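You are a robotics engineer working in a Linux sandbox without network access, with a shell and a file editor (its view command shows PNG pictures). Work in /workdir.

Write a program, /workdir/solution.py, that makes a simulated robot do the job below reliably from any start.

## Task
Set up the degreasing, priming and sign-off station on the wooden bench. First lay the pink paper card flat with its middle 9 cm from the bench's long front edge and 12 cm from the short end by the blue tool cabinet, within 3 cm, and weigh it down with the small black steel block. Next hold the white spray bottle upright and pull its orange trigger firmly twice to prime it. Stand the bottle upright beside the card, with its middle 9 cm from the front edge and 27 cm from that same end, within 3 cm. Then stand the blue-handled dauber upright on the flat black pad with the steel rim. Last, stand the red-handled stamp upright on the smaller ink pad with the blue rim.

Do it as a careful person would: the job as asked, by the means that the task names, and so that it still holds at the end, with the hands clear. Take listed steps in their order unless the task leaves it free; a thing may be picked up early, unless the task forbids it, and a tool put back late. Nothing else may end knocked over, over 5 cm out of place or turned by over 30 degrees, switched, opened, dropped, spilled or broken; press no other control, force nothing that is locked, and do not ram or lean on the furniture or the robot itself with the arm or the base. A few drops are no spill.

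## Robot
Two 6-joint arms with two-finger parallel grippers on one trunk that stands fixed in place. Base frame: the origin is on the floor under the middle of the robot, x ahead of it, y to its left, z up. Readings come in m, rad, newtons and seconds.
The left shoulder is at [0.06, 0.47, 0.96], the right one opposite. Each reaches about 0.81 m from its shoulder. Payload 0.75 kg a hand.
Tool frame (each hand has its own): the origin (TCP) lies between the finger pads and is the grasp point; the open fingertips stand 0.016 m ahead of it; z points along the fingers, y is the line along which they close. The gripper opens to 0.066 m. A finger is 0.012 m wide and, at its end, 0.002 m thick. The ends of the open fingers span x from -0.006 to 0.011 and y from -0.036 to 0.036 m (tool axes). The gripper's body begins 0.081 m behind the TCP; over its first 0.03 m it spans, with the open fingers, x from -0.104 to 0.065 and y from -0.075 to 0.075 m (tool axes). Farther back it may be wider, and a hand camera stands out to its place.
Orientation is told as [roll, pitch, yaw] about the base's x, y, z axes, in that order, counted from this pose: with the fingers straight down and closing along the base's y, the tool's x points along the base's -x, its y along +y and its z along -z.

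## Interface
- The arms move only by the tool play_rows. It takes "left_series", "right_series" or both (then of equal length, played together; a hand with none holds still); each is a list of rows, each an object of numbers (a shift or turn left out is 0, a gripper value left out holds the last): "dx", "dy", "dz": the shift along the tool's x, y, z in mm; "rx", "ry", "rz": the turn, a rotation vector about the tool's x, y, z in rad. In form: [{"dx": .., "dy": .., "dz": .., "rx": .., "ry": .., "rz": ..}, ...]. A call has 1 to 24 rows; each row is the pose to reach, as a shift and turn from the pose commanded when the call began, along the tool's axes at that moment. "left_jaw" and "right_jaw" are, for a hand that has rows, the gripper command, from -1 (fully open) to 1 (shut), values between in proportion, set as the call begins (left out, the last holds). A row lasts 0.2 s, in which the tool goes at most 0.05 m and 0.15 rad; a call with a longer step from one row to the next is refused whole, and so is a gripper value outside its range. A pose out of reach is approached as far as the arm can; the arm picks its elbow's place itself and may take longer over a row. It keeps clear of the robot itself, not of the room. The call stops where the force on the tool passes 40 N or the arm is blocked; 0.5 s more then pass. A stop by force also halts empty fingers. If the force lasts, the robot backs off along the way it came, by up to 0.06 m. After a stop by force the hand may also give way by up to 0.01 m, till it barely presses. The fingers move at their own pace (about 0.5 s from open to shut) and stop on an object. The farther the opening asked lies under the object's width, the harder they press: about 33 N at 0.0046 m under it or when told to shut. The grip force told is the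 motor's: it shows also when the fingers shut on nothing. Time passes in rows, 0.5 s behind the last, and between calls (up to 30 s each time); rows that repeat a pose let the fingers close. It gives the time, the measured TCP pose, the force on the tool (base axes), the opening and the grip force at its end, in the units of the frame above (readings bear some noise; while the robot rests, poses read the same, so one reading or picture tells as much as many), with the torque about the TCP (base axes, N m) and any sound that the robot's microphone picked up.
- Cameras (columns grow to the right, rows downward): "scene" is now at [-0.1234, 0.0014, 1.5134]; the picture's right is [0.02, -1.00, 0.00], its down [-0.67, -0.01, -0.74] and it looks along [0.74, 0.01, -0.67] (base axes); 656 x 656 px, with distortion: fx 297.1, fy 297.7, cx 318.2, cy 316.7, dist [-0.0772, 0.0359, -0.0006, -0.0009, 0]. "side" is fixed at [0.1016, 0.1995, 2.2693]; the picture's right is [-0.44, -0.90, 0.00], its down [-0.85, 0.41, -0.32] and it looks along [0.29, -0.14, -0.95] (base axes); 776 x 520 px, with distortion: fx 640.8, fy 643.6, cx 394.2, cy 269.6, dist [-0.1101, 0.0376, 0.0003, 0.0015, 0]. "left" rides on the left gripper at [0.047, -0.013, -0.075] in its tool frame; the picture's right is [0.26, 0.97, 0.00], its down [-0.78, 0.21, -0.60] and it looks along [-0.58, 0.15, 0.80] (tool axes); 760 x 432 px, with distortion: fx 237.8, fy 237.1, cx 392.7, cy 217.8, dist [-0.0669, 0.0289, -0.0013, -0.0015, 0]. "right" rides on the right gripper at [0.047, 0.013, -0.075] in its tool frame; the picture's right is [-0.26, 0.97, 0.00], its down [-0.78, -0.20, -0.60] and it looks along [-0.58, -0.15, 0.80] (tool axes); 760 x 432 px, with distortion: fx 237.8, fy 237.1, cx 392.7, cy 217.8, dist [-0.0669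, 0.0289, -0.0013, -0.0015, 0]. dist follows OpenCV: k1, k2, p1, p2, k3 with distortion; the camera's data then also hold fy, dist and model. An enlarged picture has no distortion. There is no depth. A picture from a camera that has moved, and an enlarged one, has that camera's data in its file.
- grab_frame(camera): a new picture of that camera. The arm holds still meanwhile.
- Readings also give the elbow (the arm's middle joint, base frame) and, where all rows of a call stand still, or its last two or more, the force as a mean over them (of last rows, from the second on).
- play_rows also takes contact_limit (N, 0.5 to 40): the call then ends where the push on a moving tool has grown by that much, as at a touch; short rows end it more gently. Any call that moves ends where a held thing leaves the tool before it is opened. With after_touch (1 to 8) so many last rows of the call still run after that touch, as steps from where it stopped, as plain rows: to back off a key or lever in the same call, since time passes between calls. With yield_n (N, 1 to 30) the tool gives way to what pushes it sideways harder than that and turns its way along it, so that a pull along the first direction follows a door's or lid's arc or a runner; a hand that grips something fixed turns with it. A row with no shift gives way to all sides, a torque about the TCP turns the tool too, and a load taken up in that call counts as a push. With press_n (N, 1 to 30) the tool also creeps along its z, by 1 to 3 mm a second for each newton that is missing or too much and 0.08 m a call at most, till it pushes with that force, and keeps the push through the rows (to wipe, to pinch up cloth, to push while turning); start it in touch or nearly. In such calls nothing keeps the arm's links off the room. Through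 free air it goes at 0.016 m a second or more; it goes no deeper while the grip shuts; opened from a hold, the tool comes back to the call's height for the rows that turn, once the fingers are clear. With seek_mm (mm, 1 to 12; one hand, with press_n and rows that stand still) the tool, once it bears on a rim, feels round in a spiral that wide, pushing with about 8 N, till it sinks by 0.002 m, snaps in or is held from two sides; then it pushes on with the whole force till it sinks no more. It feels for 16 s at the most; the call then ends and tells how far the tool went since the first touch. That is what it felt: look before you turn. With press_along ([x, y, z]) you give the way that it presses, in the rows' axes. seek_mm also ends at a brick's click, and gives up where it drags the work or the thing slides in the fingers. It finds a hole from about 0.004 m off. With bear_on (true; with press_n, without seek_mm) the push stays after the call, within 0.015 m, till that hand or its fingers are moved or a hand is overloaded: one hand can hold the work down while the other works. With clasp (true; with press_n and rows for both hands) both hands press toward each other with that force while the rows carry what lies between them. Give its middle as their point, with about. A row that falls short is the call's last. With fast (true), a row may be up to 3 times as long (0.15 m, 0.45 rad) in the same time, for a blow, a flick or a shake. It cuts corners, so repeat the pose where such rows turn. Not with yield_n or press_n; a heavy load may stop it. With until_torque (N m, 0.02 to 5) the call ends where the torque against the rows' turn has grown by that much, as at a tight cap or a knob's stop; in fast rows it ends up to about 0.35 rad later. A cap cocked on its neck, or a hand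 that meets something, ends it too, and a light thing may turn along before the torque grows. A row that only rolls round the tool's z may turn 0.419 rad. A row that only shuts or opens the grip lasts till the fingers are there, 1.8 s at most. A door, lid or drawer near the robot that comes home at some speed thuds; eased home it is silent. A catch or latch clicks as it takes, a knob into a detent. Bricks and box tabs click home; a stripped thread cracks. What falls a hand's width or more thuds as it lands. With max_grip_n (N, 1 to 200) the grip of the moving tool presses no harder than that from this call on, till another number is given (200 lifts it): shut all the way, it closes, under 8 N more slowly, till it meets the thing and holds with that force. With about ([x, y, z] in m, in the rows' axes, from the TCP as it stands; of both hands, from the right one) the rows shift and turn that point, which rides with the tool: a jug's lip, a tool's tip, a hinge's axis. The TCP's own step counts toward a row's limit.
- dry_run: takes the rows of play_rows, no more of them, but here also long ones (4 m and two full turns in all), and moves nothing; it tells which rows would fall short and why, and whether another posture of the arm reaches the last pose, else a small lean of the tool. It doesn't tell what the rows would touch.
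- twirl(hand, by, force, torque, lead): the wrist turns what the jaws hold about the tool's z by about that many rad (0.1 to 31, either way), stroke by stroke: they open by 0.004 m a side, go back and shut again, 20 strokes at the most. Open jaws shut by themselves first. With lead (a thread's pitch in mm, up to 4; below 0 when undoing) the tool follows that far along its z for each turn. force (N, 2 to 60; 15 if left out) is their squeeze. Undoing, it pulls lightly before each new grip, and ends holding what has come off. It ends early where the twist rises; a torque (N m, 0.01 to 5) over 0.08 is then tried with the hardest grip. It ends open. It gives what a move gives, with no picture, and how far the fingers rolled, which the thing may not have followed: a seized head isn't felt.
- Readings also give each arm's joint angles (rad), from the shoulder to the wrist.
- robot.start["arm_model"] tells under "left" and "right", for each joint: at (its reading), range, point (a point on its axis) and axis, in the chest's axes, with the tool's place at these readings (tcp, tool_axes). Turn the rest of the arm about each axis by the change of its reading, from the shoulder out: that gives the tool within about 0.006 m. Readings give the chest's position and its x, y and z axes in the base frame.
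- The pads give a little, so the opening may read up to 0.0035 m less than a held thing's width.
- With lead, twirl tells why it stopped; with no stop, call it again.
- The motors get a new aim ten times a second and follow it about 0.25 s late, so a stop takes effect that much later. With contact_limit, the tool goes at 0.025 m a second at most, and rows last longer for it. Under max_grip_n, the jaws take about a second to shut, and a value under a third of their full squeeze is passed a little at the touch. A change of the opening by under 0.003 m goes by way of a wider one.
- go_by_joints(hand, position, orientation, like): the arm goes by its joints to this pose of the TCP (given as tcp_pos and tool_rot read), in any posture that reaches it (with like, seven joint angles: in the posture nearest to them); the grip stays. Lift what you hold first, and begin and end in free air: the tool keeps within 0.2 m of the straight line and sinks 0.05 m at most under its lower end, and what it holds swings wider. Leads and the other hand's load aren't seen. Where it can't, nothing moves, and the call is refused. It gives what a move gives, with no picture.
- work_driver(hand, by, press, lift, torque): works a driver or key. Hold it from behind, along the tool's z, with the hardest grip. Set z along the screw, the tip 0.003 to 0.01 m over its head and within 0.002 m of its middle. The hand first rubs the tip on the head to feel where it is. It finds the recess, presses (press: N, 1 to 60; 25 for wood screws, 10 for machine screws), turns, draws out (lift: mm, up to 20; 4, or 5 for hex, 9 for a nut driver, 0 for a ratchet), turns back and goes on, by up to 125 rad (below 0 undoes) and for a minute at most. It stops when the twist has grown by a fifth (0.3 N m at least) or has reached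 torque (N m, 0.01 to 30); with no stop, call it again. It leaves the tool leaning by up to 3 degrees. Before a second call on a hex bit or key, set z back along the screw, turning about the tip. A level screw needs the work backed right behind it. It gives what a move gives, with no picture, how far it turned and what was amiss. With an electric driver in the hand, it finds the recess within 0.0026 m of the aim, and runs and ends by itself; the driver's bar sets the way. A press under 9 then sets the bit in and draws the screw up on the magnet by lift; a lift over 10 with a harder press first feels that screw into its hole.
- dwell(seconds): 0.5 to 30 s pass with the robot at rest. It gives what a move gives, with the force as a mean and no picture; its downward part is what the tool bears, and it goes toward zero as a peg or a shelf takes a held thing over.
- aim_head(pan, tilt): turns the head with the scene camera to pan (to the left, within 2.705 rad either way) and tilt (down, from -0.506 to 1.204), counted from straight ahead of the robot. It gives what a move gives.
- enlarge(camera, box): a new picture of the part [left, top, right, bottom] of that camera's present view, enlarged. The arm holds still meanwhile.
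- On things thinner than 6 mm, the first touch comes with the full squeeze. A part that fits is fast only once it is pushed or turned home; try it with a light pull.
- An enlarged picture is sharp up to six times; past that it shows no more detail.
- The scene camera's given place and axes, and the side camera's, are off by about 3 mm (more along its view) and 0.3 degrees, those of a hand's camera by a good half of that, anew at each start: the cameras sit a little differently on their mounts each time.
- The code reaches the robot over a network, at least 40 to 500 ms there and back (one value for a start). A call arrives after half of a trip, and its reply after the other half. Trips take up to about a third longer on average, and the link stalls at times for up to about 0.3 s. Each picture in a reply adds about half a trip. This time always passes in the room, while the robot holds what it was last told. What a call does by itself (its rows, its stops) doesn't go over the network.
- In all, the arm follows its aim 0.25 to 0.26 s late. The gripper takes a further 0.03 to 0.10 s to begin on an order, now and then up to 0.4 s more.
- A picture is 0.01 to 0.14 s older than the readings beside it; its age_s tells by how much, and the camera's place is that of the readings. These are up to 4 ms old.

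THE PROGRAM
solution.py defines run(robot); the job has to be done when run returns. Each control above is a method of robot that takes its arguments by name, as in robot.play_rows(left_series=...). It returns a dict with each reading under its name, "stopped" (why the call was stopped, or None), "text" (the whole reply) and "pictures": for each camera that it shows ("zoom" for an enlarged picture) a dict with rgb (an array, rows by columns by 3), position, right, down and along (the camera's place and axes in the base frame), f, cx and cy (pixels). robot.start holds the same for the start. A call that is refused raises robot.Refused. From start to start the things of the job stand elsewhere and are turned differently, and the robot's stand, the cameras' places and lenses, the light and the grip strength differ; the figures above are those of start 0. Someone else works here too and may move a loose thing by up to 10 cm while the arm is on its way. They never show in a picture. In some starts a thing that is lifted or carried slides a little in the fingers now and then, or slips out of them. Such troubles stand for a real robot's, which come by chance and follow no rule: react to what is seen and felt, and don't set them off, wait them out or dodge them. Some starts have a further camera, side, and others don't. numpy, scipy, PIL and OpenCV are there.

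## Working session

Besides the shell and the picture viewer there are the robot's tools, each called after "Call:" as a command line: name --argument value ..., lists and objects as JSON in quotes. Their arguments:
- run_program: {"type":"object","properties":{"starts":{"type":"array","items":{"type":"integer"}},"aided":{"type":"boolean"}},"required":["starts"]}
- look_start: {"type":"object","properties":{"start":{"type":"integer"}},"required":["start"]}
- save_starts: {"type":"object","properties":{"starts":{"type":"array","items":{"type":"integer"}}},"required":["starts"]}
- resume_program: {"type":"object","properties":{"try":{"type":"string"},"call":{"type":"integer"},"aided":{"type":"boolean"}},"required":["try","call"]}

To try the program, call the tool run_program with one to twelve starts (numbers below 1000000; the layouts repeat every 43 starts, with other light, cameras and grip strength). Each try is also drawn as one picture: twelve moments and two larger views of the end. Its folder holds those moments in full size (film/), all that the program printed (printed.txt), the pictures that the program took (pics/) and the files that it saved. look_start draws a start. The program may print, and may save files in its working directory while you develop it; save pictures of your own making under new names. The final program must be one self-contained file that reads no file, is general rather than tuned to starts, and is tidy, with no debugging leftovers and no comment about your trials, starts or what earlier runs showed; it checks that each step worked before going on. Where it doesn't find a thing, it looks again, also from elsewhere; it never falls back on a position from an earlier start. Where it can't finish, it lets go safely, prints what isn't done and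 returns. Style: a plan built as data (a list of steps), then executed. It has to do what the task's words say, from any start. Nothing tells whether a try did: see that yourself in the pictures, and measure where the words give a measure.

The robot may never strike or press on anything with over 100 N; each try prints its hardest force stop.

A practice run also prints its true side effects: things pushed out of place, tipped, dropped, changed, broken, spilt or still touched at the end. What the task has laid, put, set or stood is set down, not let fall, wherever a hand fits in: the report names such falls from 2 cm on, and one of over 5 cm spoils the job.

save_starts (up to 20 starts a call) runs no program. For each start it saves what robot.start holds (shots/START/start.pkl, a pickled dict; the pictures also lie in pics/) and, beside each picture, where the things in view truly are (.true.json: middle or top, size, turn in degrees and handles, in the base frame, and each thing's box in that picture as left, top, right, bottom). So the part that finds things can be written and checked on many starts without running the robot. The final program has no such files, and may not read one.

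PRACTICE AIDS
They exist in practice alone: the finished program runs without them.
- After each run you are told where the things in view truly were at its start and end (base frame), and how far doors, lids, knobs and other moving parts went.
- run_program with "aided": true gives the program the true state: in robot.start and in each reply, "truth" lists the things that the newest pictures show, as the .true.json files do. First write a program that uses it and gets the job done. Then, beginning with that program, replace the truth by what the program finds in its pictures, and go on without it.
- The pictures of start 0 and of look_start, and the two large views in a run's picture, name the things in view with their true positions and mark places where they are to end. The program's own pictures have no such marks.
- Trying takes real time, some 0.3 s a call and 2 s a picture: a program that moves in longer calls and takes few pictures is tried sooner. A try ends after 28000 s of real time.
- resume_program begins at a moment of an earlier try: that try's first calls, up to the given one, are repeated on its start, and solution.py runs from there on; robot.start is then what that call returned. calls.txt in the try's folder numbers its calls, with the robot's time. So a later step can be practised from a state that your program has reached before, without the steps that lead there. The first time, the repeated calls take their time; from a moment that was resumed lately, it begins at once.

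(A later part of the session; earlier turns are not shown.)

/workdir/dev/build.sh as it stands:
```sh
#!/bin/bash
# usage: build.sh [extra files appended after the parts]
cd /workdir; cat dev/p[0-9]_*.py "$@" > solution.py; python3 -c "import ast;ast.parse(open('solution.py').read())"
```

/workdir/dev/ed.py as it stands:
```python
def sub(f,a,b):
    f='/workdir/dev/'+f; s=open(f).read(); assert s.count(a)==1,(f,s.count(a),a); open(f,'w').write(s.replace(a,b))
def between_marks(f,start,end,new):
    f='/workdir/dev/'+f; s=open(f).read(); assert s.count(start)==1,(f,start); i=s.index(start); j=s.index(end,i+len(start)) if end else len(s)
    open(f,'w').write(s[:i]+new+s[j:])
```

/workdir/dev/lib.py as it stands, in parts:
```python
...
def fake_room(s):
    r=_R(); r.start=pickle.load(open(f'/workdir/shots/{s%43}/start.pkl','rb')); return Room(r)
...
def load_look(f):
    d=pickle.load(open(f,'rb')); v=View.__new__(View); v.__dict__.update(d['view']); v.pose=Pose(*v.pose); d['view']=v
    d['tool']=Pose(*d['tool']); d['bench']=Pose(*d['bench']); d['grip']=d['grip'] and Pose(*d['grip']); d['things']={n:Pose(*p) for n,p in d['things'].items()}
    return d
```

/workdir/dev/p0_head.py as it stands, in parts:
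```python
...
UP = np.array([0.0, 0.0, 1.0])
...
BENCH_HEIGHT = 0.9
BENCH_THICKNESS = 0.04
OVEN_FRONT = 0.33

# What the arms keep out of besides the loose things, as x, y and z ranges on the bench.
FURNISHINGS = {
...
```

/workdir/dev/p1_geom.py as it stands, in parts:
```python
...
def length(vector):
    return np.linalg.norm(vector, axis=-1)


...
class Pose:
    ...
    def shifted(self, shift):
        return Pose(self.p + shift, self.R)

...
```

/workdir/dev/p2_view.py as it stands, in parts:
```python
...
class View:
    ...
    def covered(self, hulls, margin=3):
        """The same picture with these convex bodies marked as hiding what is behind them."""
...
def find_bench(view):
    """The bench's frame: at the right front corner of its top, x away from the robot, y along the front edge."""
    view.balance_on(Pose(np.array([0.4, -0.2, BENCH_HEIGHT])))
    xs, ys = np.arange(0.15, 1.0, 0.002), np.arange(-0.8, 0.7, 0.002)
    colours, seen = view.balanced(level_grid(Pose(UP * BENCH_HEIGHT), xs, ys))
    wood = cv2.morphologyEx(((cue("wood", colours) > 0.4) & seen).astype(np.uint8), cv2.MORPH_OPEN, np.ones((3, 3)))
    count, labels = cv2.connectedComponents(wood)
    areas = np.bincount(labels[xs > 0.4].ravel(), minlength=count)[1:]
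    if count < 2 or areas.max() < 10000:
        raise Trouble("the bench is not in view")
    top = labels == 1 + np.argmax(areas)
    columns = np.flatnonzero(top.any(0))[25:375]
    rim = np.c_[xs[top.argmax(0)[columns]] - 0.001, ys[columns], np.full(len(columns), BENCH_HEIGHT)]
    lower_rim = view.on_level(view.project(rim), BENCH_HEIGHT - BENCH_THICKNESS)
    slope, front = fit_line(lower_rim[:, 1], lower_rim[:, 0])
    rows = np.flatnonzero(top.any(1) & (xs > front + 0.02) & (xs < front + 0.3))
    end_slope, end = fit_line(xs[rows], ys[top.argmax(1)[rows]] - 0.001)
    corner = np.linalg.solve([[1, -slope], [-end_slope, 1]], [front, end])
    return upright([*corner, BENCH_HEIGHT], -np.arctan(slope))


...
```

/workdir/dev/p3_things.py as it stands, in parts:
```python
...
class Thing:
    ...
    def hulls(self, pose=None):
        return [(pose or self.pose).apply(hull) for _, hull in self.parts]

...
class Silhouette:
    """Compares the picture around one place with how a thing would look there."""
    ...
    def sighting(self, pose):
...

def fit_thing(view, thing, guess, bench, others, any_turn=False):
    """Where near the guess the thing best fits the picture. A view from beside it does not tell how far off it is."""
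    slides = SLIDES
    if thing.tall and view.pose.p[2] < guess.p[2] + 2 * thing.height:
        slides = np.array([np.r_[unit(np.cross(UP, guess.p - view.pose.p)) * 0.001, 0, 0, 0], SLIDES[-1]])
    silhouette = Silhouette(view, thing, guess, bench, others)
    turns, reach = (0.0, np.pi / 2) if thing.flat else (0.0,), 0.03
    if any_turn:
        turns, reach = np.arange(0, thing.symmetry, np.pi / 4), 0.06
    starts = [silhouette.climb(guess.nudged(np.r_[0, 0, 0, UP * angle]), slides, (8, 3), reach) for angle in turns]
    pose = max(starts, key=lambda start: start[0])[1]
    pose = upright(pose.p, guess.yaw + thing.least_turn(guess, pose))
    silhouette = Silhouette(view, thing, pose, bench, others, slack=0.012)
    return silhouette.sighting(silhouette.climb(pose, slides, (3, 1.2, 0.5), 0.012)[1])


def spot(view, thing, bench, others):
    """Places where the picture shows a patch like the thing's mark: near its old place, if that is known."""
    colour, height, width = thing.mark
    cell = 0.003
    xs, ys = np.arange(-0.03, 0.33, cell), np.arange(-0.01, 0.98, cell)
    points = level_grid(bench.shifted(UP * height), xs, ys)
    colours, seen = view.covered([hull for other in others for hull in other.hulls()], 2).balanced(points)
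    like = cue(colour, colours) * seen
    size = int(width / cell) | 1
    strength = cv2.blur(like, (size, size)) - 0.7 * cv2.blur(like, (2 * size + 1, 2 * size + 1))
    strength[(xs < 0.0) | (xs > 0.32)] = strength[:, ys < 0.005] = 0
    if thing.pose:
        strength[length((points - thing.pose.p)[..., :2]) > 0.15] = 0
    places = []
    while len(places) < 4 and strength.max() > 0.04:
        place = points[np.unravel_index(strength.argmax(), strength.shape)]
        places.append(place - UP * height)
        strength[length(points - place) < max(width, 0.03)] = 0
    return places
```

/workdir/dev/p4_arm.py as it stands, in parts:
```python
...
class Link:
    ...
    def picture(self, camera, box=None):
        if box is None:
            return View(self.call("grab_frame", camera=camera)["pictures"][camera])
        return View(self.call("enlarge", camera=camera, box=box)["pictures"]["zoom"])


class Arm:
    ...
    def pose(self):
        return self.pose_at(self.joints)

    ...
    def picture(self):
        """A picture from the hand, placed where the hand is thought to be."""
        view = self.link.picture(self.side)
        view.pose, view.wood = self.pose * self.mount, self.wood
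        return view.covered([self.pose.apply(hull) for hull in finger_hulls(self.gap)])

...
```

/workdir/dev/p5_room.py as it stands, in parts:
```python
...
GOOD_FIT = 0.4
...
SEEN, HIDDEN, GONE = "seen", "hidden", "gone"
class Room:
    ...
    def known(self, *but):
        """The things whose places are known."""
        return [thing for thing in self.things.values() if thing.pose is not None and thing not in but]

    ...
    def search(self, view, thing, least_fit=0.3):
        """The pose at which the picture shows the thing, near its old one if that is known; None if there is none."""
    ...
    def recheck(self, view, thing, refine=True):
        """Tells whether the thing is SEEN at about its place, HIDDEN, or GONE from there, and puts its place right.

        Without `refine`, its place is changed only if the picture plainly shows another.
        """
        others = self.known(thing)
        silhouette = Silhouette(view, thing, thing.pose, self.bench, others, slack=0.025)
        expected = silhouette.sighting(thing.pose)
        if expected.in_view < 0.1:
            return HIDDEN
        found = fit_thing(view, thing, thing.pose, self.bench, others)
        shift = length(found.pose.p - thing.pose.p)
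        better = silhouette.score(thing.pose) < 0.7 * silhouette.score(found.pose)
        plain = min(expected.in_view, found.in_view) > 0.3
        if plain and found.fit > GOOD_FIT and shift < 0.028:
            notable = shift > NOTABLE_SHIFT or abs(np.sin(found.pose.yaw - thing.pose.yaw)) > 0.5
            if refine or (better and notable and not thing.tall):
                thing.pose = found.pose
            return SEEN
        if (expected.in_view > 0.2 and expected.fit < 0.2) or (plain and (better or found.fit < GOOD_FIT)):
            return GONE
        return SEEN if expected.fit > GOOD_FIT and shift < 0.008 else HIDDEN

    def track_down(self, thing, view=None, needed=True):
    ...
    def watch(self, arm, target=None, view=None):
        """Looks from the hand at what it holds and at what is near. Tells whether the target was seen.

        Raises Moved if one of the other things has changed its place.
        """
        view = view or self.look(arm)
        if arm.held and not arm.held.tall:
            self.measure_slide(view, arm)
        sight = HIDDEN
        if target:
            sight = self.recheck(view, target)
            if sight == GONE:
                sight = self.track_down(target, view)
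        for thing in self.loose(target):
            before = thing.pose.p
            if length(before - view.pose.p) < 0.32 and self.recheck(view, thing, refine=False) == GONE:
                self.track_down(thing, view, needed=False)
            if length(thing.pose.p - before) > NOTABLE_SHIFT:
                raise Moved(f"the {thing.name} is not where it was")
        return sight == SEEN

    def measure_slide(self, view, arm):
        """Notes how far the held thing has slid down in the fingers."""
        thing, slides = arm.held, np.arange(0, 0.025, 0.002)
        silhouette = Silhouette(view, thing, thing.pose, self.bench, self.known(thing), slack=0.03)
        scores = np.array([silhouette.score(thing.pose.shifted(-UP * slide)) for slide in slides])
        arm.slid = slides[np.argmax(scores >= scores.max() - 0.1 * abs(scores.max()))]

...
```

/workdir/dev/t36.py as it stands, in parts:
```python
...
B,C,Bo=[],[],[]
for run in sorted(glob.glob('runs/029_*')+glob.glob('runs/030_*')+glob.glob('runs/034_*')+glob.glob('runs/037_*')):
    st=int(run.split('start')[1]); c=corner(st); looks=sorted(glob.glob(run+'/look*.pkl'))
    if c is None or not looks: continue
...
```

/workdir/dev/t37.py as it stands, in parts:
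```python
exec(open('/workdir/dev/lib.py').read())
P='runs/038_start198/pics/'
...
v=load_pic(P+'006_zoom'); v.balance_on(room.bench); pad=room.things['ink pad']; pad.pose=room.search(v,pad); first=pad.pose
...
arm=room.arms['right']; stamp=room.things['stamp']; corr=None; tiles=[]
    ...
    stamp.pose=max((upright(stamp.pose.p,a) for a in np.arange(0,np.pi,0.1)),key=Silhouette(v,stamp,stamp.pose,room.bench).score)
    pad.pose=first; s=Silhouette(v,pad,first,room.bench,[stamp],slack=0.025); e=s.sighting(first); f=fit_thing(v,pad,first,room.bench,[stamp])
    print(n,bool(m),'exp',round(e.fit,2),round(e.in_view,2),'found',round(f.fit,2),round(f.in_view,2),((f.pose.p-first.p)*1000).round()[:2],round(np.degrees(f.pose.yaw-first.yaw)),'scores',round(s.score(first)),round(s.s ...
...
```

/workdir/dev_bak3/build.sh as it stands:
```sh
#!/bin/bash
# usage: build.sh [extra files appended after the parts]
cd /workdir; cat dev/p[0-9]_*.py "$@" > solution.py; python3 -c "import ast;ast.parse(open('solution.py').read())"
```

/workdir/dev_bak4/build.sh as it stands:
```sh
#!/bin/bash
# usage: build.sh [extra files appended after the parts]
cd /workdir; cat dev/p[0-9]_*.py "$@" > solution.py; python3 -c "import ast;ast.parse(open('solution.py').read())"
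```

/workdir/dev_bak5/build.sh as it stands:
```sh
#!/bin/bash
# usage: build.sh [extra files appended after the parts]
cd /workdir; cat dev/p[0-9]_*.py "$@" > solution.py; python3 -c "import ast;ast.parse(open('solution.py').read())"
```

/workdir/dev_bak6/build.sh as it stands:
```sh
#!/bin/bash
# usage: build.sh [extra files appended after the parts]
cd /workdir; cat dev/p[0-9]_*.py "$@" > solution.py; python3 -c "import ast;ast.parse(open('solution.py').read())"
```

View /workdir/m.png

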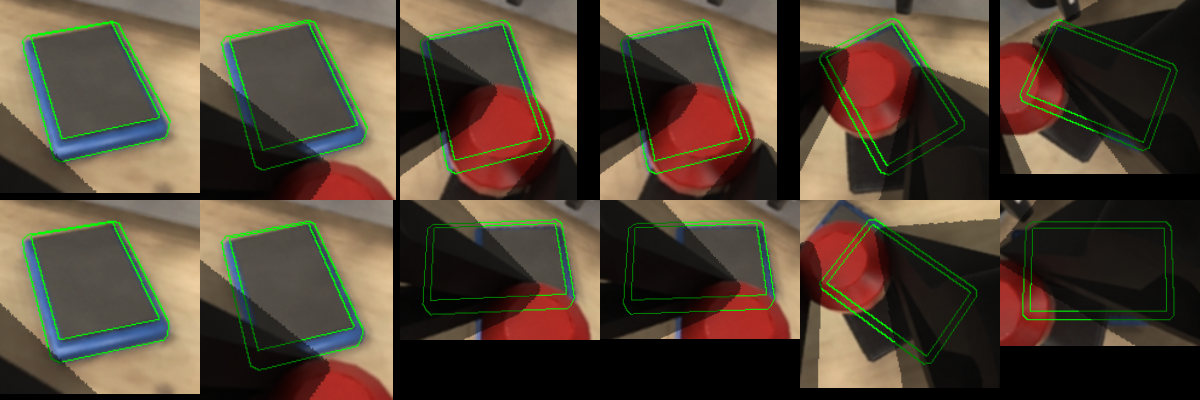

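```bash
cd /workdir; python3 - <<'E'
exec(open('/workdir/dev/ed.py').read())
sub('p3_things.py','''    turns, reach = (0.0, np.pi / 2) if thing.flat else (0.0,), 0.03
    if any_turn:
        turns, reach = np.arange(0, thing.symmetry, np.pi / 4), 0.06
''','''    turns, reach = (0.0,), 0.03
    if any_turn:
        turns, reach = np.arange(0, thing.symmetry, np.pi / 4), 0.06
    elif thing.flat and silhouette.sighting(guess).in_view > 0.6:
        turns = 0.0, np.pi / 2
''')
sub('p3_things.py','''    """Where near the guess the thing best fits the picture. A view from beside it does not tell how far off it is."""
''','''    """Where near the guess the thing best fits the picture.

    A view from beside a tall thing does not tell how far off it is, nor a flat thing's corner which way round it lies.
    """
''')
sub('p5_room.py','''            self.measure_slide(view, arm)
        sight = HIDDEN
''','''            self.measure_slide(view, arm)
            view = view.covered(arm.held.hulls(arm.held.pose.shifted(-UP * arm.slid)), margin=8)
        sight = HIDDEN
''')
sub('p0_head.py','''BENCH_THICKNESS = 0.04
''','''BENCH_THICKNESS = 0.04
# How far the top's rounded edges reach beyond where the wood seems to end, at the front and at the short end.
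BENCH_ROUNDING = np.array([0.004, 0.0015])
''')
sub('p2_view.py','''    corner = np.linalg.solve([[1, -slope], [-end_slope, 1]], [front, end])
''','''    corner = np.linalg.solve([[1, -slope], [-end_slope, 1]], [front, end]) - BENCH_ROUNDING
''')
E
awk 'length>120' dev/p[0-9]_*.py
sed -i 's/    pad.pose=first; s=Sil/    v=v.covered(stamp.hulls(),margin=8); pad.pose=first; s=Sil/' dev/t37.py; python3 dev/t37.py
cat > dev/t38.py <<'E'
# regression: side glances while something is held, old against new
exec(open('/workdir/dev/lib.py').read())
new_fit=fit_thing; ns=dict(globals()); src=open('/workdir/dev_bak8/p3_things.py').read(); exec(src[src.index('def fit_thing'):src.index('def spot')],ns); old_fit=ns['fit_thing']
runs=sorted(glob.glob('runs/029_*')+glob.glob('runs/030_*')+glob.glob('runs/034_*')+glob.glob('runs/037_*'))[int(sys.argv[1])::2]
cnt=Counter()
for run in runs:
    room=fake_room(int(run.split('start')[1]))
    for f in sorted(glob.glob(run+'/look*.pkl')):
        d=load_look(f)
        if not d['held'] or d['held']=='bottle': continue
        room.bench=d['bench']
        for t in room.things.values(): t.pose=d['things'].get(t.name)
        held=room.things[d['held']]; v=d['view']; v2=v.covered(held.hulls(),margin=8)
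        for t in room.known(held):
            if not t.flat or length(t.pose.p-v.pose.p)>0.32: continue
            b=t.pose; res=[]
            for fit_thing,vv in ((old_fit,v),(new_fit,v2)):
                r=room.recheck(vv,t,refine=False); res.append((r,round(1000*length(t.pose.p-b.p)))); t.pose=b
            cnt[res[0][0],res[1][0]]+=1
            if any(r==GONE or m for r,m in res): print(f,t.name,res,'true err',round(1000*length(b.p[:2]-d['truth'][t.name]['centre'][:2])),flush=True)
print(cnt)
E
(timeout 560 python3 dev/t38.py 0 > /tmp/a0 2>&1 & timeout 560 python3 dev/t38.py 1 > /tmp/a1 2>&1; wait); cat /tmp/a0 /tmp/a1
```

```text
pad [ 0.649 -0.239  0.9  ] 38
180 True exp 0.77 0.99 found 0.78 0.99 [-0.  1.] 0 scores 3264 3300
182 True exp 0.61 0.8 found 0.72 0.78 [-1.  1.] -1 scores 2269 2502
184 True exp 0.19 0.27 found 0.45 0.26 [-0.  2.] 1 scores 476 687
185 True exp 0.17 0.26 found 0.44 0.26 [0. 3.] 0 scores 443 677
188 True exp 0.0 0.07 found -0.03 0.04 [-7. -3.] 0 scores -113 62
190 True exp 0.0 0.0 found 0.0 0.0 [-8.  0.] 0 scores -12 0
runs/029_start124/look137.pkl ink pad [('gone', 0), ('hidden', 0)] true err 7
runs/034_start156/look157.pkl ink pad [('gone', 0), ('gone', 0)] true err 2
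runs/034_start164/look166.pkl ink pad [('gone', 0), ('gone', 0)] true err 9
runs/037_start188/look128.pkl ink pad [('hidden', 0), ('gone', 0)] true err 5
Counter({('seen', 'seen'): 223, ('hidden', 'hidden'): 184, ('hidden', 'seen'): 11, ('seen', 'hidden'): 10, ('gone', 'gone'): 2, ('gone', 'hidden'): 1, ('hidden', 'gone'): 1})
runs/030_start147/look046.pkl ink pad [('seen', 22), ('seen', 22)] true err 22
Counter({('seen', 'seen'): 262, ('hidden', 'hidden'): 169, ('seen', 'hidden'): 12, ('hidden', 'seen'): 9})
```

```bash
cd /workdir; python3 - <<'E'
exec(open('/workdir/dev/ed.py').read())
sub('p5_room.py','''        if (expected.in_view > 0.2 and expected.fit < 0.2) or (plain and (better or found.fit < GOOD_FIT)):
            return GONE
        return SEEN if expected.fit > GOOD_FIT and shift < 0.008 else HIDDEN
''','''        if shift < 0.008 and max(expected.fit, found.fit) > GOOD_FIT:
            return SEEN if expected.fit > GOOD_FIT else HIDDEN
        if (expected.in_view > 0.2 and expected.fit < 0.2) or (plain and (better or found.fit < GOOD_FIT)):
            return GONE
        return HIDDEN
''')
E
cat > dev/t39.py <<'E'
exec(open('/workdir/dev/lib.py').read()); tiles=[]
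for f in ('runs/034_start156/look157.pkl','runs/034_start164/look166.pkl','runs/037_start188/look128.pkl','runs/030_start147/look046.pkl'):
    room=fake_room(0); d=load_look(f); room.bench=d['bench']
    for t in room.things.values(): t.pose=d['things'].get(t.name)
    v=d['view'].covered(room.things[d['held']].hulls(),margin=8); t=room.things['ink pad']; o=room.known(t); b=t.pose
    e=Silhouette(v,t,b,room.bench,o,slack=0.025).sighting(b); s=fit_thing(v,t,b,room.bench,o)
    print(f,room.recheck(v,t,False),'exp',round(e.fit,2),round(e.in_view,2),'found',round(s.fit,2),round(s.in_view,2),((s.pose.p-b.p)*1000).round()[:2],'search',(lambda p:p and ((p.p-b.p)*1000).round()[:2])(room.search(v,t,0.5)))
E
python3 dev/t39.py; awk 'length>120' dev/p[0-9]_*.py; bash dev/build.sh dev/dbg.py
```

```text
runs/034_start156/look157.pkl gone exp 0.18 0.38 found 0.24 0.41 [0. 3.] search None
runs/034_start164/look166.pkl gone exp 0.22 0.52 found 0.27 0.54 [2. 0.] search None
runs/037_start188/look128.pkl gone exp 0.19 0.2 found 0.38 0.21 [-2.  2.] search None
runs/030_start147/look046.pkl seen exp 0.28 0.8 found 0.7 0.96 [-22.  -0.] search [-22.  -1.]
```

```bash
cd /workdir; mkdir -p dev_bak9 && cp dev/p[0-9]_*.py dev_bak9/; bash dev/build.sh; grep -c -E "_G\[|truth|pickle" solution.py; md5sum solution.py; wc -l solution.py
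```

```text
0
3fa1185de3ff049c602b5f528b0b6603  solution.py
1971 solution.py
```

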